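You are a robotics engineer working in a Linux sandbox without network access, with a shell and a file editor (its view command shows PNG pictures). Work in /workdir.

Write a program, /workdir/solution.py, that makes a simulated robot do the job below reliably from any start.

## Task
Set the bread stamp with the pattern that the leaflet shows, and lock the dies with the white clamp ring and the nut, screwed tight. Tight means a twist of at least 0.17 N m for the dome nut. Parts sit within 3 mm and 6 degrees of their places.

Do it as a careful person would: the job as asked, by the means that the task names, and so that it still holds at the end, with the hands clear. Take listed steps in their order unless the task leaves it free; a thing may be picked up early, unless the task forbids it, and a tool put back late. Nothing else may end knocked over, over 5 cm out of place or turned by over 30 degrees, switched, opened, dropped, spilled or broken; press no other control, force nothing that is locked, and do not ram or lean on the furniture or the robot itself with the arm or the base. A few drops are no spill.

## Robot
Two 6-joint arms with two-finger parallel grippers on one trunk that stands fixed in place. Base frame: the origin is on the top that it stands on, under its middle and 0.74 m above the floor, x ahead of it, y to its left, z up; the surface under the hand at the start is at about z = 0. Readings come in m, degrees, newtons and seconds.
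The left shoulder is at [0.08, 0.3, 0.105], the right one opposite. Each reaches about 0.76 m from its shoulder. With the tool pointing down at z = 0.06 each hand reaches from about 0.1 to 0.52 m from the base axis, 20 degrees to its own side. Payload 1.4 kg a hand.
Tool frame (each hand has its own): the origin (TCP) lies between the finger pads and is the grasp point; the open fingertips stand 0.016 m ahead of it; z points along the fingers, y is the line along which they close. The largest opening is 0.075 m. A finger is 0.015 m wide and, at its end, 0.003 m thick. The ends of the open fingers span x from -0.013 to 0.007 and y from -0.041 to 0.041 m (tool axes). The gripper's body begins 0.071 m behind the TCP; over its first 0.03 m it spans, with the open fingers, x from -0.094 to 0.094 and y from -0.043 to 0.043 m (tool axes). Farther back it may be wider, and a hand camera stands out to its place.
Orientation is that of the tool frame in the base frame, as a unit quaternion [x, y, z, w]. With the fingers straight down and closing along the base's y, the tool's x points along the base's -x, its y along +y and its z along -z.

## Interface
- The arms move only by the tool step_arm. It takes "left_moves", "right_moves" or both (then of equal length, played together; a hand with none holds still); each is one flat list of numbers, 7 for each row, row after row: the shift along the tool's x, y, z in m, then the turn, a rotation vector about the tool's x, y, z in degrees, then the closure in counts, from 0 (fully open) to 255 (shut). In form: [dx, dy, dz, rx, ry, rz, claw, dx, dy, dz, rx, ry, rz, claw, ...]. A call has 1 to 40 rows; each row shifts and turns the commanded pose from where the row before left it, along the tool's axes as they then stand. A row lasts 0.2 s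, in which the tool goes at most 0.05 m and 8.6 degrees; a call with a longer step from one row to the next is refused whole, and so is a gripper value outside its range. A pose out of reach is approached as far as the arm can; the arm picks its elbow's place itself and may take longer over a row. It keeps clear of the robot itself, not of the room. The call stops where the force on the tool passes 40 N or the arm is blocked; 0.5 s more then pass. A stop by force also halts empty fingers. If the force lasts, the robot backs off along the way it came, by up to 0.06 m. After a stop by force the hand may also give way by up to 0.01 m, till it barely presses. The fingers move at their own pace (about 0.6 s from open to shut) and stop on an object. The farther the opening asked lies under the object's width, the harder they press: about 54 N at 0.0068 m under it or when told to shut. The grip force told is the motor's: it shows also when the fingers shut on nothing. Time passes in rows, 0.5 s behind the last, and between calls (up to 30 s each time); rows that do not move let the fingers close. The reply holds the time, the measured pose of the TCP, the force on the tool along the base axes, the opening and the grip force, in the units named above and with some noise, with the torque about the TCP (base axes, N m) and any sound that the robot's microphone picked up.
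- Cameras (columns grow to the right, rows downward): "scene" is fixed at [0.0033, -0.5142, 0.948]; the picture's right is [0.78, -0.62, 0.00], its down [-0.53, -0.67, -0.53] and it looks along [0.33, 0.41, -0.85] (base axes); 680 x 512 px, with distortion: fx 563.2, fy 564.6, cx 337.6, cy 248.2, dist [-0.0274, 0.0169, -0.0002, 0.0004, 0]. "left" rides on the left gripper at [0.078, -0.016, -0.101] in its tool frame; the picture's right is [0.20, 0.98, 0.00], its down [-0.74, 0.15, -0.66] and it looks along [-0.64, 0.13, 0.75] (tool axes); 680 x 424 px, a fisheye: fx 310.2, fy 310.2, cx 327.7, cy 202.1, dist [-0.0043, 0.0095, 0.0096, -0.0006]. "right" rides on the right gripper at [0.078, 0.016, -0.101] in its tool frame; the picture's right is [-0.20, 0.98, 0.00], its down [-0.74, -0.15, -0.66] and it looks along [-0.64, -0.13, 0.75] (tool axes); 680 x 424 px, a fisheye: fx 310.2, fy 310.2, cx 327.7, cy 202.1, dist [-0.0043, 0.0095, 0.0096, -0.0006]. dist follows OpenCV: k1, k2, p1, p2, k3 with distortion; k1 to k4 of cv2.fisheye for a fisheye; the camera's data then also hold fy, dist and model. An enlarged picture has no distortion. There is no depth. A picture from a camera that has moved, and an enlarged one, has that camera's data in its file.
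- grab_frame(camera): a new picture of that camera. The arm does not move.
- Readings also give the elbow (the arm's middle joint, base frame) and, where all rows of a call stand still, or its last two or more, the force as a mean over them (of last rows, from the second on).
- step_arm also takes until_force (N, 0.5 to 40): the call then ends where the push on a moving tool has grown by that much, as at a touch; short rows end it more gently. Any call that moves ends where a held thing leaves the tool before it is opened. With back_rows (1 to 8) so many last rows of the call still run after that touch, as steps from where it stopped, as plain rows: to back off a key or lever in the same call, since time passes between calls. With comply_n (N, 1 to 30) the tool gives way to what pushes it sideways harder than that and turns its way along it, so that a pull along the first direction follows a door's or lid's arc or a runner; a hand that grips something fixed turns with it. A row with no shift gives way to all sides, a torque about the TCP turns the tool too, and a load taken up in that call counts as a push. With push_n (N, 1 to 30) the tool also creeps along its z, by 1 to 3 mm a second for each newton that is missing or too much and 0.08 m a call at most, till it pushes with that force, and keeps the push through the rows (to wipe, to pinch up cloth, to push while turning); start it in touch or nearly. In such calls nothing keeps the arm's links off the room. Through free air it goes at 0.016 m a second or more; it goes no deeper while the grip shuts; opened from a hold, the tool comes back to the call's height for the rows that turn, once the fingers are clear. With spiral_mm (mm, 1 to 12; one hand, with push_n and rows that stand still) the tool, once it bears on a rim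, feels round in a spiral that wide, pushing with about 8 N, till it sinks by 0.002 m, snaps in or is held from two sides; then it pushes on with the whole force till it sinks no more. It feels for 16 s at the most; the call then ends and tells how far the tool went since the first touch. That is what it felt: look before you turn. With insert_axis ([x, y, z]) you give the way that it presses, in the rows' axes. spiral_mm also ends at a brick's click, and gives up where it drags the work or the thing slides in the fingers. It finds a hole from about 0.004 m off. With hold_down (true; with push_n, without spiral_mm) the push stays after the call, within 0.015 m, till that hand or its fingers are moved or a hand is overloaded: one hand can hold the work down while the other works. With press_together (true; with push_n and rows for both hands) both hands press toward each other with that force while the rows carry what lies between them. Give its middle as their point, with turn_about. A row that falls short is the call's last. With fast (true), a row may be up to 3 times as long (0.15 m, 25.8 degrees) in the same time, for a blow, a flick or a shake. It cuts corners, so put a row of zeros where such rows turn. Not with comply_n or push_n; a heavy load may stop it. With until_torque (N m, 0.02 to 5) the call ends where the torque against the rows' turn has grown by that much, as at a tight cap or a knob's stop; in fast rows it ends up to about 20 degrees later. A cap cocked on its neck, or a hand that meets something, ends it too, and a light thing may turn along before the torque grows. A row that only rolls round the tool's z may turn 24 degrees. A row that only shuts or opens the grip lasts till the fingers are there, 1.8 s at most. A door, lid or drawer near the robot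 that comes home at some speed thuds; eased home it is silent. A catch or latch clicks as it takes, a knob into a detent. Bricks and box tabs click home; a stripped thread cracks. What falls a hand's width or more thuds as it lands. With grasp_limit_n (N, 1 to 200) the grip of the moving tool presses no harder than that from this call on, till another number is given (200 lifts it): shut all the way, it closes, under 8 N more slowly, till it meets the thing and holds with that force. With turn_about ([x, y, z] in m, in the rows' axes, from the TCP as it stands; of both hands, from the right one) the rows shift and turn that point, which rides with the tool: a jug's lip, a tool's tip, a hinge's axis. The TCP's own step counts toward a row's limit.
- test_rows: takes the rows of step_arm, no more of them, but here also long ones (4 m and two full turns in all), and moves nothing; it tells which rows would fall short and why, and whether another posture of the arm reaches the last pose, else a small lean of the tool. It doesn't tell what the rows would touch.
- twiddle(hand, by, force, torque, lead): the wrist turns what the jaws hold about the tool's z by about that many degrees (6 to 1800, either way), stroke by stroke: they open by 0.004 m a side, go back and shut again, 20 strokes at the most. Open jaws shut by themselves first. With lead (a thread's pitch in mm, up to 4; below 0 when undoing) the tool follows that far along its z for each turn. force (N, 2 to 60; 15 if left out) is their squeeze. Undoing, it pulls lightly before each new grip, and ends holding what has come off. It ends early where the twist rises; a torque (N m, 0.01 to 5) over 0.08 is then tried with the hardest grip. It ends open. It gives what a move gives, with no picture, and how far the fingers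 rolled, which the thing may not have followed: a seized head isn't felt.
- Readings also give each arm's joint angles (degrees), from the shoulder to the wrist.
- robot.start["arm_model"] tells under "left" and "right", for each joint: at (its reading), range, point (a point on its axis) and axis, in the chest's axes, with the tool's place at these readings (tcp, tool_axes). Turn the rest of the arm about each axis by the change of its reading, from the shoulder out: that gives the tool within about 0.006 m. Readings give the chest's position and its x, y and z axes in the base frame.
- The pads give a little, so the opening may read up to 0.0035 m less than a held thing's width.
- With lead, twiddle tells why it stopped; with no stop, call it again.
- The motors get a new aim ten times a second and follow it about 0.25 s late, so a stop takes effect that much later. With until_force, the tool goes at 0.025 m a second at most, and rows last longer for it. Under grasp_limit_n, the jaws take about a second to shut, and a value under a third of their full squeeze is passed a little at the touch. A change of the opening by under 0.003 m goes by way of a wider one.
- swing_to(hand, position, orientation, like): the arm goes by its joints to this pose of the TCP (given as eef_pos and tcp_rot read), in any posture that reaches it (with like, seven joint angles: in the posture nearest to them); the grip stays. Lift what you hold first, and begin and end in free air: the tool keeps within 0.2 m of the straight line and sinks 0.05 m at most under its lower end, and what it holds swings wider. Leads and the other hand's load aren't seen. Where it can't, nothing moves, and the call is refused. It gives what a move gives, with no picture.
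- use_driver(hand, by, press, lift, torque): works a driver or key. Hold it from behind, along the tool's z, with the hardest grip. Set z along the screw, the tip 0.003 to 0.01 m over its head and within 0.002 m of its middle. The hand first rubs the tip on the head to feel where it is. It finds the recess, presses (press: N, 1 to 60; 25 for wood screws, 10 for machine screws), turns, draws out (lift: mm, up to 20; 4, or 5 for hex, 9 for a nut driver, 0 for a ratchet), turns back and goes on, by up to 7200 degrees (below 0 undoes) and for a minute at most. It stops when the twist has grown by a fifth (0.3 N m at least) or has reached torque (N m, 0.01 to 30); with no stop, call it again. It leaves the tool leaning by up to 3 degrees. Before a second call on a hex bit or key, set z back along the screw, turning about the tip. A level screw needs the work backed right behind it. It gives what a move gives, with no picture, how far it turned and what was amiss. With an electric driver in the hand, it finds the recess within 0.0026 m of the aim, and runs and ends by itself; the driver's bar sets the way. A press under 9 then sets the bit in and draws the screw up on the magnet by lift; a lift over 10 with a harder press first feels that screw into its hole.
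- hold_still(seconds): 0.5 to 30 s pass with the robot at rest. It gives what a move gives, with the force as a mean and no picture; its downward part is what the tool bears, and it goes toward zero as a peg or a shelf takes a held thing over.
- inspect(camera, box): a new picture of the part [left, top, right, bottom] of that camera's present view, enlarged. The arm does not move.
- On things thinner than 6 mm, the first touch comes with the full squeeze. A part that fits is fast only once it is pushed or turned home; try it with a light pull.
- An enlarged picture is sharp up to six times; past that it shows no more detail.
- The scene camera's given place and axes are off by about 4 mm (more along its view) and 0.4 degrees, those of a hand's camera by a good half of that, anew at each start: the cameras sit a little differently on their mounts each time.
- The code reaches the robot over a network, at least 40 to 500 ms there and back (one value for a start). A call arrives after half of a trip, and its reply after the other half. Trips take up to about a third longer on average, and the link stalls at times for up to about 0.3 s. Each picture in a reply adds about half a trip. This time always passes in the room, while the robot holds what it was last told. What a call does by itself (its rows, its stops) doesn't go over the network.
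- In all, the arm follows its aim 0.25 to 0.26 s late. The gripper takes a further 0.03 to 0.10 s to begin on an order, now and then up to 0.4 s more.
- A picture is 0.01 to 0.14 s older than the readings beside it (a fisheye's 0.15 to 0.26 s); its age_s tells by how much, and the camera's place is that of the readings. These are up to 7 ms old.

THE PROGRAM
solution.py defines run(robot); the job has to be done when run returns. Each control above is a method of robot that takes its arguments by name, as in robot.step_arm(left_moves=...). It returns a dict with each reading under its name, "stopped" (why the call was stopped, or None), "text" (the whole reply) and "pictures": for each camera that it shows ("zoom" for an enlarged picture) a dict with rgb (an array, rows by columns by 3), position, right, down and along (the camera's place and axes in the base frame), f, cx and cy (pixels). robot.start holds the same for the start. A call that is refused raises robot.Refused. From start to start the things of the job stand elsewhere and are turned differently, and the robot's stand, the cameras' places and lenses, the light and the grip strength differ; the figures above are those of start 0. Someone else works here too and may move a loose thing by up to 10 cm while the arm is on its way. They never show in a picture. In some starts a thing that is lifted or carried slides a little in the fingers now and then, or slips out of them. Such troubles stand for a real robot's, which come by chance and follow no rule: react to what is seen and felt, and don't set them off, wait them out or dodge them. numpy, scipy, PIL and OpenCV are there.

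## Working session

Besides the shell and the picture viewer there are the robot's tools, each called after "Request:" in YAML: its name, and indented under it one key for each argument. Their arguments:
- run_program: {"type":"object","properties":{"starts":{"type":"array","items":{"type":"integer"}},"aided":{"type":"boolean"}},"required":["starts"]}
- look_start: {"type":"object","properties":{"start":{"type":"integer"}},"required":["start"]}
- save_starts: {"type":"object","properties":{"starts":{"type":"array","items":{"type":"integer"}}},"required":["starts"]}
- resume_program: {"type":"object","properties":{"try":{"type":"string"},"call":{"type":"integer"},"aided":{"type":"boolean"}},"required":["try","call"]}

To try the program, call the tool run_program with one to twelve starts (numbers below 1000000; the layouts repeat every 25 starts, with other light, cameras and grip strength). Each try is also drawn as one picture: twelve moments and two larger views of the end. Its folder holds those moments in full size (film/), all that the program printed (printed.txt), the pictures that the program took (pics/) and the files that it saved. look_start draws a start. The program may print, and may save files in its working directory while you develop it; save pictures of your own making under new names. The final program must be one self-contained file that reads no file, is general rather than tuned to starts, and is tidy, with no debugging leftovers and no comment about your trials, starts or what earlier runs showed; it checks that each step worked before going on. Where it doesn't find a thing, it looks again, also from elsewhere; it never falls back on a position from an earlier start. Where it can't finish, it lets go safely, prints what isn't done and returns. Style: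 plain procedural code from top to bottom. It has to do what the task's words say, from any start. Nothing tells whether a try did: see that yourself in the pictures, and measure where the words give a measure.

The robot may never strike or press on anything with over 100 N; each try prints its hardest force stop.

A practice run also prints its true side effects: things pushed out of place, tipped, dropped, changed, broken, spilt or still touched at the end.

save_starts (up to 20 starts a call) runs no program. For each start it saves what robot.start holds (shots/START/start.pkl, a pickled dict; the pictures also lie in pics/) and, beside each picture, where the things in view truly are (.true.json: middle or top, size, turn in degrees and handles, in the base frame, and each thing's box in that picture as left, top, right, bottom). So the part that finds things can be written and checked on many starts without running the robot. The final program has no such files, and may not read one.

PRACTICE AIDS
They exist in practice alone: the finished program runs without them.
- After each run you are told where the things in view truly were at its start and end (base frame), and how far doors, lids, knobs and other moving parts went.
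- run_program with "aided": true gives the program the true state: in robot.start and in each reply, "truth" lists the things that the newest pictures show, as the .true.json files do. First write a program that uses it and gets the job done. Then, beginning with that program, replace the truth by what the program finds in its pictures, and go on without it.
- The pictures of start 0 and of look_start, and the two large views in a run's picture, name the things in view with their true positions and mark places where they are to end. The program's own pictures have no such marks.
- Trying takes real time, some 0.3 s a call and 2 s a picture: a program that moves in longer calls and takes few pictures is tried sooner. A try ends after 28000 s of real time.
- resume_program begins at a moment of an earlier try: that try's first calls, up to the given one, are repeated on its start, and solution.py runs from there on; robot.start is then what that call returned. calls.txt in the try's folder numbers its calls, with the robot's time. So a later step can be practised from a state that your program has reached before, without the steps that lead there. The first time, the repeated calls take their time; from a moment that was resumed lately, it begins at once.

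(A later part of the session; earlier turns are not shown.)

```bash
cd /workdir && cat src/40_arm.py src/50_motion.py src/70_plan.py; cd dev; bash l.sh 028_start376 20 90
```

```text
# ---------------------------------------------------------------- the arms' geometry

LOWEST = np.array([-120, -60, 27, -86.3, -75, -113])
HIGHEST = np.array([120, 115, 168, 86.3, 75, 113])
TRUE_BEND = 84.5  # the wrist's bend is also kept under this angle when the error of its reading is added
RESERVE = 1.4  # degrees between these limits and the joints' ends
FRICTION = np.array([0.09, 0.3, 0.08, 0.45, 0.42, 0.52])  # degrees by which each joint stays behind its aim
FLANGE = spin(1, 180) @ shift(0.044, 0, 0.1663)
SHOULDER = np.eye(6)[1]


def links(foot, q):
    """Poses of the upper arm, the forearm, the wrist and the tool, for one or many sets of joint angles."""
    q = np.moveaxis(q, -1, 0)
    upper = shift(*foot) @ spin(2, q[0]) @ shift(0.02, 0, 0) @ spin(1, q[1])
    fore = upper @ shift(0, 0, 0.264) @ spin(1, q[2])
    wrist = fore @ shift(-0.06, 0, 0.245) @ spin(1, q[3] - 180) @ shift(0, 0, -0.074)
    return upper, fore, wrist, wrist @ spin(0, -q[4]) @ spin(2, -q[5]) @ FLANGE


def solve(foot, T):
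    """Joint angles for one or many tool poses. Out of reach, the elbow comes out straight, beyond its limit."""
    upper, fore, kink = 0.264, np.hypot(0.245, 0.06), np.arctan2(0.06, 0.245)
    wrist = T @ inv(FLANGE)
    x, y, z = np.moveaxis(wrist[..., :3, 3] - foot, -1, 0)
    swing = np.arctan2(y, x)
    R = np.moveaxis(spin(2, -np.degrees(swing)) @ wrist, (-2, -1), (0, 1))
    pitch = np.arctan2(R[0, 2], R[2, 2])
    out, up = np.hypot(x, y) - 0.02 + 0.074 * np.sin(pitch), z + 0.074 * np.cos(pitch)
    bend = np.arccos(np.clip((out ** 2 + up ** 2 - upper ** 2 - fore ** 2) / (2 * upper * fore), -1, 1))
    lean = np.arctan2(out, up) - np.arctan2(fore * np.sin(bend), upper + fore * np.cos(bend))
    return np.degrees(np.stack([swing, lean, bend + kink, pitch + np.pi - lean - bend - kink,
                                np.arcsin(np.clip(R[1, 2], -1, 1)), -np.arctan2(R[1, 0], R[1, 1])], -1))


def tool_at(arm, q):
    """Where the tool truly is at these readings, as far as the arm's error is known."""
    return links(arm["foot"] + arm["error"][6:] * MM, q + arm["error"][:6])[3]


def joints_for(arm, T):
    return solve(arm["foot"] + arm["error"][6:] * MM, T) - arm["error"][:6]


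def joint_room(arm, q):
    return np.minimum(q - LOWEST, arm["highest"] - q).min(-1)


def posture(arm, T):
    """Like joints_for, but where a joint would pass its limit, the tool leans a little instead."""
    q = joints_for(arm, T)
    for _ in range(5):
        leaning = tool_at(arm, q.clip(LOWEST, arm["highest"]))
        leaning[..., :3, 3] = T[..., :3, 3]
        q = joints_for(arm, leaning)
    return q.clip(LOWEST, arm["highest"])


def raised(arm, q, height):
    """The posture with the tool that much higher, by the shoulder alone: the other joints' friction stays out."""
    lever = norm(tool_at(arm, q)[..., :2, 3] - arm["foot"][:2], axis=-1, keepdims=True) - 0.02
    return q - SHOULDER * np.degrees(height / lever)


def error_at_home(arm):
    return (tool_at(arm, arm["home"]) - links(arm["foot"], arm["home"])[3])[:3, 3]


def calibrate(arm):
    """Fit the joints' zeros and the foot's place to all sightings of things that stand level at a known height."""
    q, seen, place, weight = (np.array(column) for column in zip(*arm["sightings"]))
    usual = np.array([0.7, 0.7, 0.7, 3, 2, 2, 30, 30, 12])

    def misfit(error):
        trial = dict(arm, error=error)
        T = tool_at(trial, q) @ arm["mount"] @ seen
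        off = np.c_[(T - place)[:, :3, 3] / MM, turn_of(T @ inv(place))]
        return np.r_[(off * weight).ravel(), error_at_home(trial) / MM / [20, 20, 8], error / usual]

    best = least_squares(misfit, arm["error"], loss="soft_l1", f_scale=2, x_scale=usual, max_nfev=20)
    arm.update(error=best.x, misfit=best.cost)


# ---------------------------------------------------------------- keeping clear

LINK_BALLS = 13  # so many of an arm's balls come before those of its hand


def balls(start, end, radius, count):
    """A chain of balls, given in mm: rows of x, y, z and radius."""
    return np.c_[np.linspace(start, end, count), np.full(count, radius)] * MM


def finger_balls(width):
    half, chains = width / 2 / MM, []
    for side in (1, -1):
        for tip, middle, root in ((4.5, 2, 0), (-4.5, -25, -68)):
            chains.append(balls((tip, side * (half + 1.5), 14.5), (middle, side * (half + 4), -10), 1.5, 5))
            chains[-1][:, 3] = np.linspace(1.5, 5, 5) * MM
            chains.append(balls((middle, side * (half + 4), -10), (root, side * (half + 19), -62), 0, 4)[1:])
            chains[-1][:, 3] = np.linspace(10, 22, 3) * MM
    return np.concatenate(chains)


def arm_balls(arm, q, width, load=()):
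    """Balls that enclose the arm, for each of the postures: centres and radii."""
    camera = apply(arm["mount"], [0, 0, -0.015]) / MM
    hand = [balls((-70, y, -85), (-8, y, -85), 25, 3) for y in (-28, 28)]
    hand += [balls((-44, 0, -115), (-44, 0, -190), 38, 3), balls((0, 0, -125), camera, 15, 5)]
    chains = [balls((0, 0, 60), (0, 0, 264), 48, 5), balls((-55, 0, 20), (-60, 0, 245), 42, 6),
              balls((70, 0, 0), (70, 0, 25), 44, 2), np.concatenate([*hand, finger_balls(width), *load])]
    frames = links(arm["foot"] + arm["error"][6:] * MM, np.atleast_2d(q) + arm["error"][:6])
    centres = [chain[:, :3] @ T[:, :3, :3].transpose(0, 2, 1) + T[:, None, :3, 3] for T, chain in zip(frames, chains)]
    return np.concatenate(centres, 1), np.concatenate(chains)[:, 3]


def corners(shape):
    return np.concatenate([body[end] for part in shape for body in part["solids"] for end in ("low", "high")])


def bench_of(job):
    """The head is screwed squarely to a bench in a corner of the room; the leaflet stands before the back wall."""
    heading = bearing(job["leaflet"][:, 0])
    heading += np.clip(wrap(bearing(job["head"][:, 0]) - heading, 60), -8, 8)
    return shift(*job["head"][:2, 3], 0) @ spin(2, heading)


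def surroundings(job, ignore=None):
    """Shapes and poses of the walls and of all that stands on the table."""
    found = [(MAST, np.eye(4))]
    if job["head"] is not None:
        found += [(SHAPES["head"][1:], job["head"]), (STAND, job["head"])]
    if job["leaflet"] is not None:
        found.append((LEAFLET_AND_WALL, job["leaflet"]))
    if job["head"] is not None and job["leaflet"] is not None:
        found.append((WALLS, bench_of(job)))
    return found + [(SHAPES[part["kind"]], part["pose"]) for part in job["parts"]
                    if part is not ignore and part["state"] != "held"]


def gap_to(things, centres, radii, enough=0.05):
    """For each set of balls, the least gap to any of the things."""
    gaps = np.full(centres.shape[:2], enough)
    radii = np.broadcast_to(radii, gaps.shape)
    for shape, T in things:
        local = apply(inv(T), centres)
        for body in (body for part in shape for body in part["solids"]):
            ends = np.r_[body["low"], body["high"]]
            rough = norm(local - local.clip(ends.min(0), ends.max(0)), axis=2)
            near = rough - radii < enough
            fine = (local[near] @ body["planes"][:, :3].T + body["planes"][:, 3]).max(1)
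            fine = np.where(rough[near] > 0, np.maximum(fine, rough[near]), fine)
            gaps[near] = np.minimum(gaps[near], fine - radii[near])
    return gaps.min(1)


def clearance(job, arm, q, width, ignore=None, load=()):
    """For each posture, the least gap between the arm and the table, the things on it and the other arm."""
    centres, radii = arm_balls(arm, q, width, load)
    gap = np.minimum(gap_to(surroundings(job, ignore), centres, radii), (centres[..., 2] - radii).min(1))
    hand, size = centres[:, LINK_BALLS:], radii[LINK_BALLS:]
    for other in job["arms"]:
        column = hand - other["foot"]
        column[..., 2] = column[..., 2].clip(0)
        gap = np.minimum(gap, (norm(column, axis=2) - size).min(1) - 0.08)
        if other is not arm:
            theirs, their_radii = arm_balls(other, other["q"], other["width"])
            big, their_big = radii > 0.02, their_radii > 0.004
            apart = cdist(centres[:, big].reshape(-1, 3), theirs[0, their_big]) - their_radii[their_big]
            gap = np.minimum(gap, (apart.min(1).reshape(len(centres), -1) - radii[big]).min(1) - 0.03)
    return gap


def along(stops, step):
    """Postures on straight lines through the stops, without the first; no joint changes by more than step."""
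    legs = [np.linspace(a, b, 2 + int(abs(b - a).max() / step))[1:] for a, b in zip(stops, stops[1:])]
    return np.concatenate(legs)


def find_way(job, arm, goal):
    """Stops of a short way to the goal that keeps clear of everything, or None."""
    start, load, random = arm["q"], [], np.random.default_rng(0)
    if arm["held"] is not None:
        points = apply(arm["grip"], hull_of(arm["held"]["kind"]))
        load = [np.c_[points, np.zeros(len(points))]]
    at_start, at_goal = clearance(job, arm, [start, goal], arm["width"], load=load) - 2 * MM
    ways = [[start, raised(arm, start, a), raised(arm, goal, b), goal]
            for a in (0, 0.03, 0.07, 0.12) for b in (0, 0.03, 0.07, 0.12)]
    for _ in range(300):
        first, last = raised(arm, start, random.uniform(0, 0.1)), raised(arm, goal, random.uniform(0, 0.1))
        aside = random.normal(size=6) * [12, 15, 20, 20, 15, 20] - 15 * SHOULDER
        ways.append([start, first + aside * random.uniform() ** 3, (first + last) / 2 + aside,
                     last + aside * random.uniform() ** 3, goal])
    least_room = min(0, joint_room(arm, start), joint_room(arm, goal))
    ways = [way for way in ways if joint_room(arm, np.array(way)).min() >= least_room]
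    ways.sort(key=lambda way: norm(np.diff(way, axis=0) * [1, 1, 1, 0.6, 0.5, 0.3], axis=1).sum())
    for margin in (0.025, 0.012):
        for way in ways:
            path = along(way, 2.5)
            gone = np.cumsum(norm(np.diff(tool_at(arm, np.r_[[start], path])[:, :3, 3], axis=0), axis=1))
            needed = np.minimum(at_start + 0.25 * gone, at_goal + 0.25 * (gone[-1] - gone)).clip(None, margin)
            if all((clearance(job, arm, path[::every], arm["width"], load=load) >= needed[::every]).all()
                   for every in (5, 1)):
                return way
    return None


MAST = [piece("grey", [prism(circle(50, 12), 0, 70), prism(circle(30, 12), 70, 1000)])]
MAST_BALLS = np.r_[balls((0, 0, 10), (0, 0, 40), 60, 2), balls((0, 0, 75), (-160, 0, 549), 25, 50),
                   balls((-160, 0, 549), (-160, 0, 690), 25, 15), balls((-121, -40, 679), (-121, 40, 679), 42, 5)]
TRAY_WALL = [piece("grey", [prism(rectangle(4, 66) + [62, 0], -74.5, -56)])]
STAND = sum((placed(TRAY_WALL, spin(2, side)) for side in (0, 90, 180, 270)),
            [piece("grey", [prism(rectangle(22, 22), -74.5, -9), prism(circle(56, 24), -9, 7.5)])])
LEAFLET_AND_WALL = [piece("grey", [solid(level(rectangle(220, 105), 0), level(rectangle(220, 28) + [0, 77], 272)),
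                                   prism(rectangle(2000, 50) + [0, 150], 0, 1000)])]
WALLS = [piece("grey", [prism(rectangle(200, 2000) + [790, 0], 0, 1000),
                        prism(rectangle(2000, 200) + [0, 595], 0, 1000)])]


# ---------------------------------------------------------------- moving

FULL_WIDTH = 0.0749
PARKED = np.array([0.0, -25, 105, 77, 0, 0])
JOINT_ZERO = np.array([0, 0, 0, 0, 90, 0])


def take_readings(job, reply):
    """Keep the arms' state. The joint angles come rounded; the tool's position tells their finer part."""
    for arm in job["arms"]:
        name = arm["name"]
        q = (np.delete(reply[name + "_joint angles"], 2) - JOINT_ZERO) * arm["mirror"]
        here, *moved = links(arm["foot"], q + np.eye(7, 6, -1) * 0.1)[3][:, :3, 3]
        effect = (moved - here) / (0.1 * MM)
        q = q + effect @ np.linalg.solve(effect.T @ effect + 6 * np.eye(3), (reply[name + "_eef_pos"] - here) / MM)
        arm.update(q=q, width=reply[name + "_width"], force=np.array(reply[name + "_wrist_force"]),
                   moment=np.array(reply[name + "_moment"]))


def set_aim(job, arm, q):
    """Give the arm an aim close by in absolute terms, so that the rows that follow start from a known one."""
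    T = links(arm["foot"], q)[3]
    try:
        reply = job["robot"].swing_to(hand=arm["name"], position=T[:3, 3].tolist(),
                                      orientation=Rotation.from_matrix(T[:3, :3]).as_quat().tolist(),
                                      like=np.insert(q * arm["mirror"] + JOINT_ZERO, 2, 0).tolist())
    except job["robot"].Refused:
        trace("set_aim refused")
        return
    take_readings(job, reply)
    arm["aim"] = q


def drive(job, arm, path, width=None, **options):
    """Send one row for each posture, with the fingers set to width if it is given. False if the arm was stopped."""
    if width is not None:
        arm["asked_width"] = width
    claw = round(255 * ramp(arm["asked_width"], FULL_WIDTH, 0))
    path = [q for pair in zip([arm["aim"], *path], path) for q in paced(arm, pair, 0.045)]
    for first in range(0, len(path), 40):
        sent, rows = links(arm["foot"], arm["aim"])[3], []
        for T in links(arm["foot"], np.array(path[first:first + 40]))[3]:
            row = np.r_[(inv(sent) @ T)[:3, 3].round(4), turn_of(inv(sent) @ T).round(2)]
            sent, rows = sent @ shift(*row[:3]) @ turn(*row[3:]), rows + row.tolist() + [claw]
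        reply = job["robot"].step_arm(**{arm["name"] + "_moves": rows}, **options)
        take_readings(job, reply)
        arm["aim"] = solve(arm["foot"], sent)
        trace_move(arm, reply, len(rows) // 7)
        if reply["stopped"] or "as far as the arm can" in reply["text"]:
            arm["aim"] = arm["q"]
            set_aim(job, arm, arm["q"].clip(LOWEST - RESERVE / 2, arm["highest"] + RESERVE / 2))
            return False
    return True


def paced(arm, stops, pace):
    """Postures through the stops, spaced so that the tool goes pace (m) and 8 degrees a row at the most."""
    fine = np.r_[[stops[0]], along(stops, 0.25)]
    poses = links(arm["foot"], fine)[3]
    steps = inv(poses[:-1]) @ poses[1:]
    lengths = np.maximum(norm(steps[:, :3, 3], axis=1) / pace, norm(turn_of(steps), axis=1) / 8)
    rows = np.r_[0, np.cumsum(lengths + 1e-9)]
    marks = np.linspace(0, rows[-1], int(rows[-1]) + 2)[1:]
    return list(np.stack([np.interp(marks, rows, angles) for angles in fine.T], 1))


def eased(arm):
    """An aim that keeps the arm where it is: nearer the middle of the joints' play, so that they do not creep."""
    return arm["q"] + (arm["aim"] - arm["q"]) * [0.4, 0.4, 1, 0.3, 0.3, 0.3]


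def glide(job, arm, goal, pace=0.01, **options):
    """A short move straight to the goal."""
    goal = np.where(goal == arm["q"], eased(arm), goal + FRICTION * np.clip((goal - arm["q"]) / 0.3, -1, 1))
    return drive(job, arm, paced(arm, [arm["aim"], goal], pace) + [goal], **options)


def travel(job, arm, goal):
    """Go round whatever is in the way. False if there is no way, or the arm did not get there."""
< truncated lines 299-348 >
...point, goal, tolerance):
    """Nudge the joints against their friction till point (a pose in the tool's frame) stands at the goal."""
    for attempt in range(8):
        here = tool_at(arm, arm["q"]) @ point
        off = offset(here, goal)
        trace("  settle", off)
        if max(norm(off[:2]), abs(off[2]) / 2, abs(off[3]) / 2) < tolerance / MM * (1 + attempt / 8):
            return True
        willing = np.array([0, 1, tool_at(arm, arm["q"])[2, 2] > -0.8, 1, 1, 1])
        nudged = tool_at(arm, arm["q"] + np.diag(0.1 * willing)) @ point
        effect = np.array([offset(here, T) / 0.1 for T in nudged]).T
        change = np.linalg.solve(effect.T @ effect + 0.2 * np.eye(6), effect.T @ off)
        way = np.sign(change) * (abs(change) * norm(effect * [[1], [1], [0.5], [0.5]], axis=0) > 0.5 * tolerance / MM)
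        lead = np.clip(way * (arm["aim"] - arm["q"]), 0.7 * FRICTION, 1.5 * FRICTION) + 0.85 * abs(change).clip(0, 2.5)
        aim = np.where(way, arm["q"] + way * lead, eased(arm))
        if not drive(job, arm, [aim.clip(LOWEST - RESERVE, arm["highest"] + RESERVE)]):
            break
    return False


# ---------------------------------------------------------------- choosing a hand and a grasp

PADS = shift(0, 0, 11 * MM)  # where the pads grip, in the tool's frame
GRIPS = {  # height of the fingertips (mm), outline between the pads (mm), bearings of the tool
    "leaf die": (10.6, LEAF_OUTLINE, np.arange(0, 360, 15)),
    "sun die": (10.6, circle(10.42, 8), np.arange(22.5, 360, 45)),
    "ring die": (10.6, circle(9.63, 32), np.arange(0, 360, 22.5)),
    "clamp ring": (3.5, circle(20, 16), np.arange(11.25, 360, 22.5)),
    "nut": (5.5, circle(12, 20), np.arange(9, 360, 18))}
WEDGE_PINCHES = [  # middle (mm), bearing of the tool, width (mm)
    (-4.4, 0, 90, 38), (-5, 3.5, 105, 40), (-5, -3.5, 75, 40), (-6.2, 7.6, 120, 42), (-6.2, -7.6, 60, 42),
    (-1.2, -5.9, 30, 40), (-1.2, 5.9, 150, 40)]


def grasp_from_above(tip, bearings, lean, sway=0):
    """Tool poses on a part's z axis, with the fingers' lowest corner at tip (mm).

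    The tool leans about the line of closing, and that line slopes by sway.
    """
    height = tip + 5 * np.cos(np.radians(lean)) + 6 * abs(np.sin(np.radians(lean))) + 0.22 * abs(sway)
    return shift(0, 0, height * MM) @ spin(2, bearings) @ spin(0, sway) @ spin(1, 180 + lean) @ inv(PADS)


def grasps_for(kind):
    """The grasps with which the part can be set: tool poses in its frame, and its width between the pads."""
    tip, outline, bearings = GRIPS[kind]
    widths = np.ptp(spin(2, bearings)[:, :2, 1] @ outline.T, axis=1).round()
    styles = [(tip, lean, 0) for lean in range(-45, 46, 5)]
    styles += [(8 - 0.14 * abs(sway) if kind == "nut" else tip, lean, sway)
               for lean in (-45, -50, -54, -56, -58) for sway in range(-20, 21, 10)]
    poses = [grasp_from_above(tip, bearings, lean, sway) for tip, lean, sway in styles]
    return np.concatenate(poses), np.tile(widths * MM, len(styles))


def makeshift_grasps(kind):
    """Grasps from all sides for a part that has fallen over, and by the very fingertips for one that lies far off.

    Returns the tool's poses, the widths between the pads, and the costs of a poor hold.
    """
    tip, outline, bearings = GRIPS[kind]
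    widths = np.ptp(spin(2, bearings)[:, :2, 1] @ outline.T, axis=1).round()
    if kind in PERIOD:
        found, pinches = [], [((0, 0, hull_of(kind)[:, 2].max() / 2 / MM), bearings, widths)]
    else:
        found = [(grasp_from_above(tip, bearings, lean), widths) for lean in range(-90, 46, 5)]
        pinches = [((x, y, 4.2), [turned, turned + 180], [width] * 2) for x, y, turned, width in WEDGE_PINCHES]
    found += [(shift(*np.array(centre) * MM) @ spin(2, bearings) @ spin(1, lean) @ inv(PADS), widths)
              for centre, bearings, widths in pinches for lean in range(0, 360, 4)]
    square, widths = (np.concatenate(column) for column in zip(*found))
    sets = [(square @ PADS @ spin(0, sway) @ inv(PADS) @ shift(0, 0, -short * MM), widths * MM, cost)
            for sway, short, cost in ((0, 0, 0), (0, 2.5, 15), (-12, 2.5, 25), (12, 2.5, 25))]
    usual, widths = grasps_for(kind)
    flat = tilt_of(usual) < 136
    for short, cost in ((3, 20), (5.5, 40)):
        drawn_back = usual[flat]
        drawn_back[:, :2, 3] -= short * MM * unit(drawn_back[:, :2, 2])
        sets.append((drawn_back, widths[flat], cost))
    grasps, widths, costs = zip(*sets)
    return np.concatenate(grasps), np.concatenate(widths), np.repeat(costs, [len(some) for some in grasps])


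def awkwardness(job, arm, tools, q):
    """Costs of leaning, of joints near their ends, of a poor view, and of poses like those that have failed."""
    lean, slant = 180 - tilt_of(tools), 180 - tilt_of(tools @ arm["mount"])
    cost = (lean / 25) ** 2 + 7 * abs(tools[:, 2, 1]) + 3 * ramp(slant, 50, 85) ** 2
    cost += 1.5 * ramp(joint_room(arm, q), 5, 0) ** 2 + 3 * ramp(q[:, 2], 62, 27) ** 2 + (q[:, 5] / 150) ** 2
    sight = np.linspace((tools @ PADS)[:, :3, 3], (tools @ arm["mount"])[:, :3, 3] + [0, 0, 0.02], 8, axis=1)
    cost += 4 * ramp(gap_to([(STAND, job["head"])], sight[:, 2:], 0.0), 0.025, 0.005)
    for T in arm["failed"]:
        alike = (tools[:, :3, :3] * T[:3, :3]).sum((1, 2))
        cost += 2 * ramp(norm((tools - T)[:, :3, 3], axis=1), 0.04, 0.02) * ramp(alike, 2, 3)
    return cost


def grasp_costs(job, arm, part, tools, widths, least_gap=0.0):
    """How awkward each tool pose is for the arm; infinite where it is out of reach or touches something."""
    q, costs = joints_for(arm, tools), np.full(len(tools), np.inf)
    usable = joint_room(arm, q) > -1e-3
    for width in np.unique(widths):
        these = usable & (widths == width)
        if these.any():
            usable[these] = clearance(job, arm, q[these], width, ignore=part) > least_gap
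    if usable.any():
        costs[usable] = awkwardness(job, arm, tools[usable], q[usable])
    return costs


def lenient_costs(job, arm, part, tools, width):
    """Like grasp_costs, but a pose counts as reached if the tool gets within a few degrees of it."""
    reached = tool_at(arm, posture(arm, tools))
    miss = norm(turn_of(reached @ inv(tools)), axis=1) / 4 + norm((reached - tools)[:, :3, 3], axis=1) / (3 * MM)
    return np.where(miss < 1, 2 * miss + grasp_costs(job, arm, part, reached, width, -2 * MM), np.inf)


def free_spots(job, part):
    """Places on the table with room all round, the handiest first: some for both arms, one near each."""
    grid = np.array([[x, y, 0.01] for x in np.arange(0.12, 0.53, 0.02) for y in np.arange(-0.44, 0.45, 0.02)])
    table = ConvexHull(job["table"] + [job["head"][:2, 3], job["leaflet"][:2, 3]]).equations
    grid = grid[(grid[:, :2] @ table[:, :2].T + table[:, 2]).max(1) < 0]
    room = gap_to(surroundings(job, part), grid[:, None], 0.0, enough=0.09)
    ranges = np.array([norm((grid - arm["foot"])[:, :2], axis=1) for arm in job["arms"]])
    leaflet = gap_to([(LEAFLET_AND_WALL, job["leaflet"]), (MAST, np.eye(4))], grid[:, None], 0.0, enough=0.13)
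    merit, strain, spots = np.where(room > 0.04, 2 * room + leaflet, -np.inf), abs(ranges - 0.3), []
    for cost in (strain.max(0), strain.max(0), strain.max(0), *strain):
        best = np.argmax(merit - cost)
        if np.isfinite(merit[best]):
            spots.append(grid[best, :2])
            merit[norm(grid - grid[best], axis=1) < 0.07] = -np.inf
    return spots


def table_poses(job, part):
    return [T for spot in free_spots(job, part) for T in shift(*spot, 0) @ spin(2, np.arange(0, 360, 30))]


def with_other_parked(job, arm):
    return dict(job, arms=[other if other is arm else dict(other, q=PARKED) for other in job["arms"]])


def costs_for_both(job, part, tools, widths, least_gap=0.0):
    """The left arm's costs for these tool poses, followed by the right arm's."""
    return np.concatenate([grasp_costs(with_other_parked(job, arm), arm, part, tools, widths, least_gap)
                           for arm in job["arms"]])


def plan_transfer(job, part, seats):
    """The first move of the cheapest chain that takes the part to one of the seats, if need be by way of the table.

    Returns its cost in all, the arm, the grasp with its width, whether it is direct, and else the stop on the table.
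    """
    grasps, widths = grasps_for(part["kind"])
    poor_hold = np.tile(0.75 * ramp(widths - widths.min(), 0, 3 * MM), 2)

    def costs_at(poses, opening):
        return np.array([costs_for_both(job, part, T @ grasps, widths + opening) + poor_hold for T in poses])

    taking, seating = costs_at([part["pose"]], 10 * MM)[0], 2 * costs_at(job["head"] @ seats, 5 * MM).min(0)
    if np.isinf(taking.min()) or tilt_of(part["pose"]) > 60:
        return plan_righting(job, part)
    stops, onward = [None], seating[None]
    if (taking + seating).min() > 4:
        stops += table_poses(job, part)
        at_stops = costs_at(stops[1:], 10 * MM)
        for _ in range(4):
            onward = np.r_[[seating], at_stops + 4 + (at_stops + onward.min(0)).min(1, keepdims=True)]
    stop, hand, grasp = np.unravel_index(np.argmin(taking + onward), (len(stops), 2, len(grasps)))
    return dict(cost=(taking + onward).min(), part=part, arm=job["arms"][hand], grasp=grasps[grasp],
                width=widths[grasp], direct=stop == 0, stop=stops[stop])


def plan_righting(job, part):
    """A move that takes a fallen part so that it can be set down as nearly upright as may be."""
    grasps, widths, poor_hold = makeshift_grasps(part["kind"])
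    tilt_left = 180 - tilt_of(grasps) - np.where(grasps[:, 2, 0] < 0, 52, 41)
    costs = np.tile(poor_hold + tilt_left.clip(30) / 2, 2)
    for short, least_gap in ((0, -1.2 * MM), (0.025, 0)):
        tools = part["pose"] @ grasps @ shift(0, 0, -short)
        costs += costs_for_both(job, part, tools, widths + 10 * MM, least_gap) / 2
    hand, grasp = divmod(np.argmin(costs), len(grasps))
    return dict(cost=costs.min() + 20, part=part, arm=job["arms"][hand], grasp=grasps[grasp], width=widths[grasp],
                direct=False, stop=None)


def plan_landing(job, arm, wanted):
    """Where to set the held part on the table: as wanted, or else as nearly upright as the hand allows. Or None."""
    part, tool = arm["held"], inv(arm["grip"])
    level_poses = np.array([wanted] * (wanted is not None) + table_poses(job, part))
    axis = unit(np.cross(UP, tool[:3, 2]))
    for tilt in range(0, 180, 2):
        poses, steeper = (level_poses @ on_table(part["kind"], turn(*angle * axis)) for angle in (tilt, tilt - 3))
        costs = lenient_costs(job, arm, part, steeper @ tool, arm["width"] + 12 * MM)
        costs[0] -= 100 * (wanted is not None)
        if np.isfinite(costs.min()):
            return poses[np.argmin(costs)]
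    return None


def plan_stroke(job, nut):
    """The arm and the tool poses (nut's frame) for the longest clockwise stroke round the stud, or None."""
    bearings, best, choice = np.arange(360, 0, -STROKE_STEP), 0, None
    for arm in job["arms"]:
        for lean in range(-35, 36, 5):
            tools = grasp_from_above(GRIPS["nut"][0], bearings, lean)
            costs = sum(grasp_costs(with_other_parked(job, arm), arm, nut, job["head"] @ shift(0, 0, z) @ tools,
                                    NUT_OPENING) for z in (NUT_STARTED, NUT_HOME))
            for first in range(len(tools)):
                length = np.argmin(np.r_[np.isfinite(np.roll(costs, -first))[:25], False])
                merit = (length - 2) / (1 + (lean / 30) ** 2) - np.roll(costs, -first)[:length].sum() / 50
                if merit > best:
                    best, choice = merit, (arm, np.roll(tools, -first, 0)[:length])
    return choice


CLAMP_HOME, NUT_STARTED, NUT_HOME = 8.53 * MM, 24.7 * MM, 18.5 * MM  # heights in the head's frame
NUT_OPENING = 34 * MM
STROKE_STEP = 7.5


def seats_for(kind, pocket):
    """Where the part is let go, in the head's frame; a round one may be turned any way."""
    if pocket is not None:
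        return spin(2, [60 * pocket]) @ shift(MOTIF_RADIUS, 0, 0)
    return shift(0, 0, NUT_STARTED if kind == "nut" else 16.5 * MM) @ spin(2, np.arange(0, 360, 15))


[23 25s] fit#9 find head 0.94 [364.6 -36 75.7] [-0.6 0.1 -15.7] 587 588
[23 25s] error left [0.1 0.3 -0 -0.5 1.8 -1.1 -5.2 11.2 0.8] [-2.9 5.6 -1.]
[28 33s] fit#10 fingers 0.87 [1.5 -4.1 -1.5]
[30 33s] fit#11 find head 0.89 [363.2 -41.3 74.] [1.3 2.4 -13.] 657 657
[34 39s] fit#12 find head 0.9 [364.3 -40.3 76.6] [-0.2 0.2 -15.2] 745 745
[38 43s] fit#13 find head 0.94 [364.9 -38 75.2] [0.7 -0 -15.6] 712 712
[38 43s] error right [-0.5 0.3 -0.1 -1.7 2.4 1.1 -18.3 10.9 2.6] [-8.9 3.2 -0.4]
[38 43s] located 0 [5.9 -4.4] [0.1 0.3 -0 -0.5 1.8 -1.1 0.4 6.6 0.8] [-0.6 0.3 -0 -1.7 2.4 1.1 -12.6 6.7 2.6]
[43 59s] fit#14 page 6.8 0.93 [561.1 -235.3 3.8] [-1.2 -0.8 -138.8]
[43 59s] printed ['leaf die', 'sun die', 'ring die', 'leaf die', 'sun die', 'ring die', 'leaf die', 'sun die', 'ring die']
[47 64s] fit#15 scan leaf die 0.89 [352.4 148.5 -6.1] -82.36 1.39 -6.69 1.0 244 244
[48 64s] fit#16 scan leaf die 0.87 [475.8 -112 -6.3] 132.93 1.05 -6.7 0.97 246 246
[49 64s] fit#17 scan sun die 0.93 [163.3 5.6 2.8] 168.52 0.68 2.56 0.97 295 295
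[50 64s] fit#18 scan sun die 0.17 [150.5 -216 -124.] 108.73 1.16 -124.52 0.53 282 282
[51 64s] fit#19 scan sun die 0.85 [626.3 90 -6.9] 67.59 0.91 -7.31 0.34 289 289
[52 64s] fit#20 scan ring die 0.8 [281.6 52.5 0.5] 65.91 0.97 0.06 1.0 271 271
[53 64s] fit#21 scan ring die 0.87 [511 -32.1 -2.9] 52.46 2.0 -3.72 1.0 270 270
[54 64s] fit#22 scan block die 0.92 [239.3 -223.5 -3.7] 63.99 1.9 -4.52 1.0 272 272
[55 64s] fit#23 scan block die 0.95 [483.8 36.1 -13.7] 114.58 1.37 -14.28 1.0 270 270
[56 64s] fit#24 scan clamp ring 0.85 [468.5 182.5 -2.3] -0.78 0.98 -2.61 0.91 198 198
[57 64s] fit#25 scan nut 0.83 [160.2 -175.4 3.1] -0.02 0.56 2.98 0.91 158 158
[57 64s] SURVEY [368.1 -41.8 74.5] -135.64 [569.2 -238.3 0.] 10
[57 64s] PLAN leaf die 0 right 0.31 lean 0.0 [474.4 -110.3 0.] 0.0 
[61 74s] fit#26 leaf die 0.9 [-1 -1.7 -2.3 0.6] 0.44 -2.49
[64 77s] fit#27 leaf die 0.89 [-0.2 -1.9 0.1 -0.1] 0.28 -1.26
[67 80s] at grasp [1.6 0.1 0.6 -0.3] [-5.7 -1.3 4.4]
[68 81s] closed 12.9 14.0
[70 83s] fit#28 held leaf die 0.91 [-0.8 -1.6 0.5] [0.4 -0.1 3.]
[70 83s] off [-136.5 46.4 59.1 93.9] 2.63
[73 87s] fit#29 held leaf die 0.79 [-0 -0.1 -0.1] [0 -0.3 0.5]
[74 87s] fit#30 head 0.89 [-0.8 -0.3 0.8 0.8] 0.51
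[74 87s] off [-1.8 -1.6 -28.8 1.9] 4.95
[76 89s] fit#31 held leaf die 0.74 [0.1 0.1 -0.2] [-0.3 -0.1 -0.1]
[77 89s] fit#32 head 0.84 [-1 -0.1 0.1 0.4] 0.56
[77 89s] off [1.1 0.4 -0.5 -0.1] 0.21
[81 93s] fit#33 head 0.82 [-0.9 -1.2 -0.4 0.2] 0.45
[81 93s] down [-0.1 0.2 0.] [-0 -0.8 0.1] [-3.9 -2.6 1.9] tool [-0.2 -0.1 -0.] 
[84 96s] fit#34 head 0.85 [-0.2 -0 0.6 0.5] 0.45
[85 96s] fit#35 set leaf die 0.74 [-1.1 1 -1.4 -0.1] 0.69
[85 96s] PLAN leaf die 3 left 2.67 lean 15.0 [351.8 148.5 0.] 0.0 
```

View /workdir/runs/028_start376/film.png

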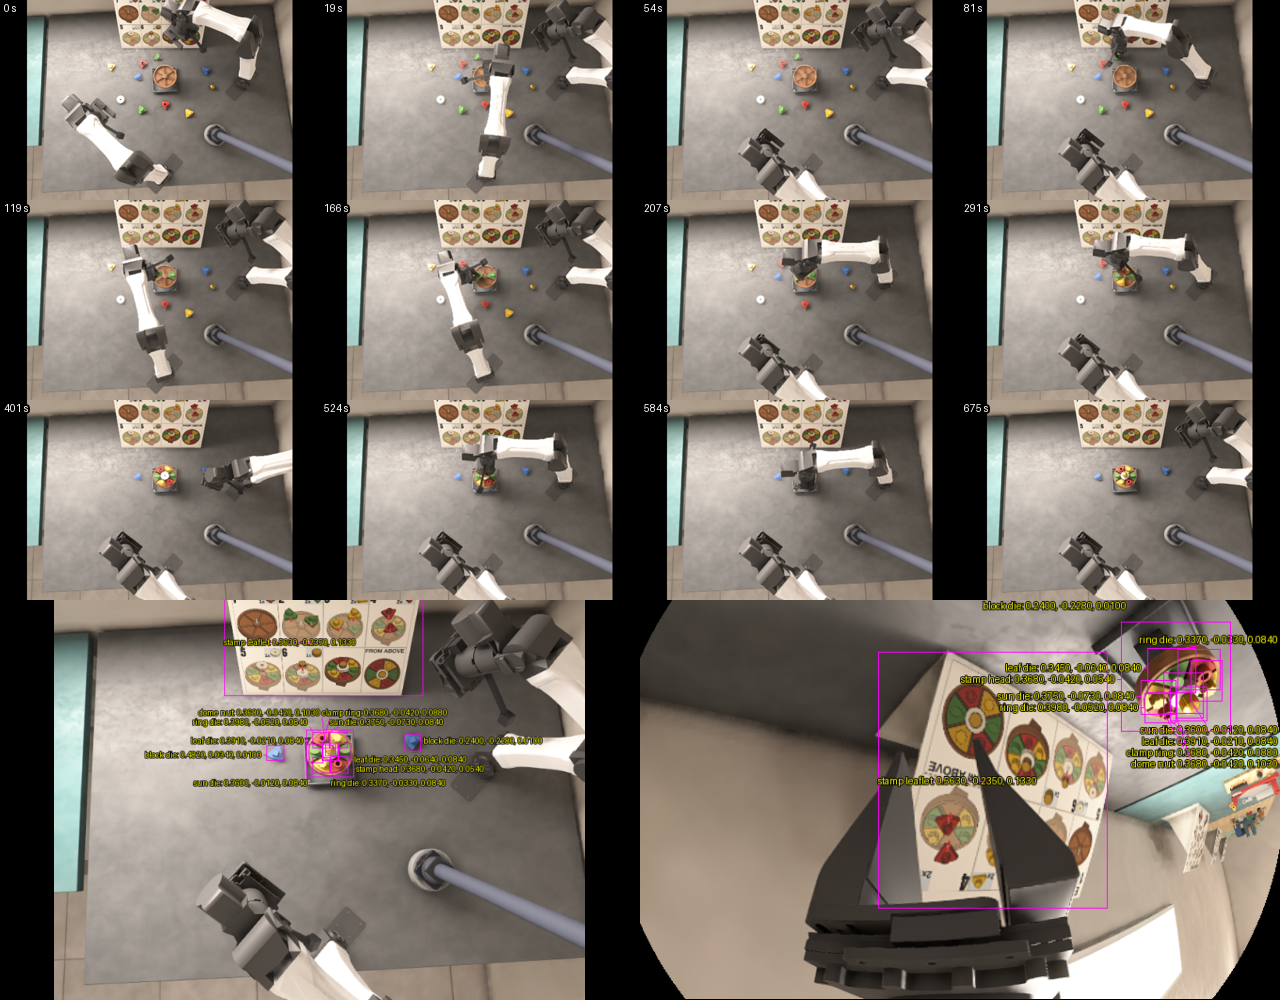

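```bash
cd /workdir/dev && grep -E "PLAN| down |released|LOST|closed|travel failed" ../runs/028_start430/out.txt | sed -E 's/ +/ /g; s/\[ /[/g' | cut -c1-130; echo; grep -E "PLAN| down " ../runs/028_start376/out.txt | sed -E 's/ +/ /g; s/\[ /[/g' | cut -c1-130; cat p1.py
```

```text
[61 75s] PLAN leaf die 0 right 2.64 lean 10.0 [457.8 -305. 0. ] 0.0 
[66 88s] LOST leaf die [457.8 -305. 0. ]
[71 92s] PLAN leaf die 0 right 3.1 lean 15.0 [537.4 -362.2 0. ] 0.0 
[82 110s] closed 12.2 14.0
[94 124s] down [-0.3 -0.6 -1.2] [-0.8 0.7 0.6] [0.1 -1. 2.3] tool [-0.5 0.6 1.1] 
[98 128s] PLAN leaf die 3 left 5.24 lean 0.0 [444.1 137.8 0. ] 0.0 relay
[111 151s] closed 12.7 14.0
[117 159s] released 0.68 -0.08 [-0.9 2. 6.3]
[120 164s] PLAN leaf die 3 right 1.19 lean 5.0 [159.1 81.3 0. ] 0.0 
[133 184s] closed 12.5 14.0
[149 200s] down [0.2 0.2 -0.3] [1.4 0.4 0.2] [-5. -3.9 0.1] tool [-0.3 0.1 0.3] 
[153 203s] PLAN sun die 1 right 5.76 lean 25.0 [217. -95. 0.] 0.0 
[164 219s] closed 18.2 19.0
[183 237s] down [1. 0.5 0.2] [0.6 0.4 0.1] [-5.7 -4.1 -0.4] tool [-0.8 0.8 0.1] 
[187 241s] PLAN sun die 4 right 0.55 lean 10.0 [338.1 -166.3 0. ] 0.0 
[198 254s] closed 18.2 19.0
[210 265s] down [-0.4 0.5 -0.2] [0.3 -0.8 -0.2] [-5.1 -3.6 1.7] tool [-0.1 -0.6 0.2] 
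[214 268s] PLAN ring die 2 right 4.53 lean 25.0 [408.6 -143.6 0. ] 0.0 
[225 289s] closed 16.6 19.0
[239 306s] down [0.6 -0.4 4.4] [-0.3 -0.3 0.1] [-3.4 -5.4 2.7] tool [2.5 -0.9 -3.6] 
[241 308s] down [0.5 -0.6 4.4] [-0.5 -0.3 0.3] [-4.8 -4.4 3.8] tool [2.7 -0.8 -3.5] PUSHED
[252 318s] down [0.2 -0.2 3.2] [-0.4 -0.6 0.7] [-2.3 -1.9 2.6] tool [1.7 -0.5 -2.7] 
[254 320s] down [0.2 -0.2 3.7] [-1.1 -1.1 0.8] [-4.4 -4.9 2.8] tool [2. -0.5 -3.2] PUSHED
[262 328s] down [0.4 -0.6 3.4] [-1.4 -0.7 0. ] [-4.1 -3.6 3.2] tool [2. -0.8 -2.7] 
[264 329s] down [0.2 -0.5 4. ] [-1.7 -1.4 -0.1] [-4.1 1.1 6.8] tool [2.3 -0.7 -3.2] PUSHED
[275 339s] down [0.4 -0.5 3.2] [0.3 0.1 0.1] [-5.2 -4.5 1.9] tool [1.8 -0.5 -2.6] 
[277 341s] down [0.3 -0.6 3.1] [-0.1 0.3 0.2] [-0.6 2.8 6.7] tool [1.9 -0.5 -2.5] PUSHED
[287 349s] down [-0.3 0.2 2.9] [0.7 -0.8 0.4] [-1.2 -2.1 2.6] tool [1.3 0.3 -2.6] 
[289 351s] down [-0.4 0.1 2.9] [0.6 -0.6 0.5] [-0.4 0.4 5.3] tool [1.5 0.3 -2.5] PUSHED
[298 360s] down [0.1 -0.2 3.3] [0.1 -0. 0.2] [-1.9 -4.2 0. ] tool [1.7 -0.3 -2.8] 
[300 362s] down [0.2 -0.3 3.3] [-0.2 -0.4 0.6] [-0.4 0.4 4.4] tool [1.8 -0.4 -2.7] PUSHED
[308 373s] released 3.62 1.33 [-0.5 -1.4 2.8]
[311 376s] PLAN ring die 2 right 3.73 lean 20.0 [162.3 -77.6 1.2] 0.0 
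[322 396s] closed 17.7 19.0
[340 413s] down [0.3 -0.6 0.1] [0.4 0.7 -0.8] [-4.8 -3.6 -1.3] tool [-0.6 -0.2 0.1] 
[344 416s] PLAN ring die 5 left 4.97 lean 0.0 [368.7 292.4 0. ] 0.0 relay
[356 437s] closed 17.7 19.0
[362 448s] released 0.84 2.07 [-1.5 4.1 5.2]
[365 452s] PLAN ring die 5 right 0.84 lean 10.0 [157.7 -82.8 3. ] 0.0 
[377 471s] closed 17.7 19.0
[389 483s] down [-1.1 1.8 0.1] [-0.5 -0.7 0.8] [-1.3 -0.8 0.4] tool [-2. -0.5 0.2] 
[393 487s] PLAN clamp ring None right 2.11 lean 15.0 [313.3 -9.3 0. ] 0.0 
[405 502s] closed 38.7 39.0
[422 518s] down [0.7 -0.2 -0.3] [-1.2 1.2 -0.1] [1.1 0.8 1.2] tool [-0.4 -0.5 0.4] 
[426 522s] PLAN nut None right 22.58 lean 54.0 [758.7 -339.6 0. ] 0.0 relay
[440 544s] closed 21.3 24.0
[446 555s] released 1.59 0.91 [-2.8 -3.7 4.3]
[449 558s] PLAN nut None right 2.15 lean 10.0 [182.5 1.7 2.3] 0.0 
[461 572s] closed 22.6 24.0
[472 583s] down [0. -0. -0.2] [0.2 -0. 0. ] [-5.1 -2.8 -0.4] tool [-0.1 -0. 0.1] 

[57 64s] PLAN leaf die 0 right 0.31 lean 0.0 [474.4 -110.3 0. ] 0.0 
[81 93s] down [-0.1 0.2 0. ] [-0. -0.8 0.1] [-3.9 -2.6 1.9] tool [-0.2 -0.1 -0. ] 
[85 96s] PLAN leaf die 3 left 2.67 lean 15.0 [351.8 148.5 0. ] 0.0 
[118 133s] down [0. 0.6 2.9] [-0.1 -0.6 0.2] [-2.4 0.4 3.2] tool [1.1 0.3 -2.7] 
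[120 134s] down [-0.1 0.2 2.7] [0.2 -0.2 0.5] [-0.7 0.8 5. ] tool [1.3 0. -2.4] PUSHED
[126 140s] down [0. -0.5 3.1] [-0.5 0.4 0.5] [-3.4 3.1 2. ] tool [1.4 -0.8 -2.7] 
[128 141s] down [-0.2 -0.6 3.2] [-0.7 0.8 0.8] [-3.7 3.9 4.2] tool [1.7 -0.8 -2.6] PUSHED
[139 151s] down [-3.1 -0.8 3.9] [-1.3 1.9 -1.1] [-3.7 1.6 3.2] tool [4.7 -0.6 -1.9] 
[141 152s] down [-3.4 -1.1 3.9] [-1.7 2.7 -0.5] [-1.8 1. 5.5] tool [4.9 -0.8 -1.7] PUSHED
[159 168s] down [-2.8 -1.3 4.3] [0. 0.1 0.4] [2.9 1.7 9.1] tool [4.5 -1. -2.5] 
[161 169s] down [-3.1 -1.5 4.4] [-0.1 0.3 0.5] [-1.3 4.4 7.9] tool [4.8 -1.2 -2.4] PUSHED
[171 178s] down [0.9 0.3 2.1] [1.6 -0.1 0.5] [4.2 0.9 8.2] tool [-0. -0.1 -2.3] 
[175 181s] PLAN sun die 1 right 0.64 lean 0.0 [163.2 5.1 0. ] 0.0 
[205 216s] down [-0.2 1.2 -0.6] [0.5 -1.4 -0.1] [-2.7 -1.6 4.2] tool [-0.6 -1.1 0.6] 
[209 220s] PLAN sun die 4 left 12.39 lean 35.0 [623.7 90.5 0. ] 0.0 
[235 254s] down [-0.3 0.5 0.7] [1.2 0.3 0.7] [-3.3 4.3 3.2] tool [-0.2 -0.5 -0.8] 
[239 257s] PLAN ring die 2 right 0.59 lean 10.0 [281.8 52.4 0. ] 0.0 
[277 300s] down [0.2 0.3 0.5] [-0.6 -0.1 0.2] [-4.2 -3.4 -1.9] tool [-0.4 0.2 -0.5] 
[286 310s] PLAN ring die 5 right 4.44 lean 20.0 [510.4 -31.6 0. ] 0.0 
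[312 344s] down [0.1 -0.5 -0. ] [0.6 1.4 -1.6] [-0.9 -1.2 2.8] tool [-0.5 -0.1 0.2] 
[316 347s] PLAN clamp ring None left 2.0 lean 15.0 [468. 182.4 0. ] 0.0 
[341 377s] down [0.3 0.2 -6.5] [0.9 2.3 0. ] [0.2 0.4 1.9] tool [1.1 0.1 6.4] 
[345 381s] PLAN nut None right 0.5 lean 10.0 [160. -176.4 0. ] 0.0 
[373 413s] down [-0. 0. 0.1] [-0.2 0.2 0.2] [0.9 1.4 9.5] tool [-0. 0. -0.1] 
from lib import *
d4=float(sys.argv[1]); X=[]
for s in range(25):
    job=true_job(s); out=[]; t0=time.time(); X+=[p['pose'][:2,3] for p in job['parts']]
    c=[int(clearance(job,a,along([a['q'],a['q'],PARKED],3),.075).min()*1000) for a in job['arms']]; n=len(job['parts'])
    for a in job['arms']:
        a['error'][3]=d4; a['highest'][3]=min(HIGHEST[3],TRUE_BEND-d4); a['error'][6:]=(links(a['foot'],a['q'])[3]-tool_at(a,a['q']))[:3,3]*1000
    for kind,k in [('leaf die',0),('leaf die',3),('sun die',1),('sun die',4),('ring die',2),('ring die',5),('clamp ring',None),('nut',None)]:
        P=[p for p in job['parts'] if p['kind']==kind and p['state']=='loose']; S=seats_for(kind,k); o=''
        if not P: out.append('?'); continue
        for i in range(4):
            pl=min((plan_transfer(job,p,S) for p in P),key=lambda p:p['cost']); part=pl['part']
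            if not np.isfinite(pl['cost']): o+='XXX'; break
            o+=pl['arm']['name'][0].upper()+str(int(round(180-tilt_of(pl['grasp']))))
            if pl['direct']: break
            part['pose']=pl['stop']
        part.update(state='set',pose=job['head']@(shift(0,0,.0085) if kind=='clamp ring' else S[0])); out.append(o)
    st=plan_stroke(job,part)
    print(s,n,c,' '.join(out),'|',st and (st[0]['name'][0],(len(st[1])-1)*7.5,int(round(180-tilt_of(st[1][0])))),round(time.time()-t0))
print(np.min(X,0)*100,np.max(X,0)*100)
```

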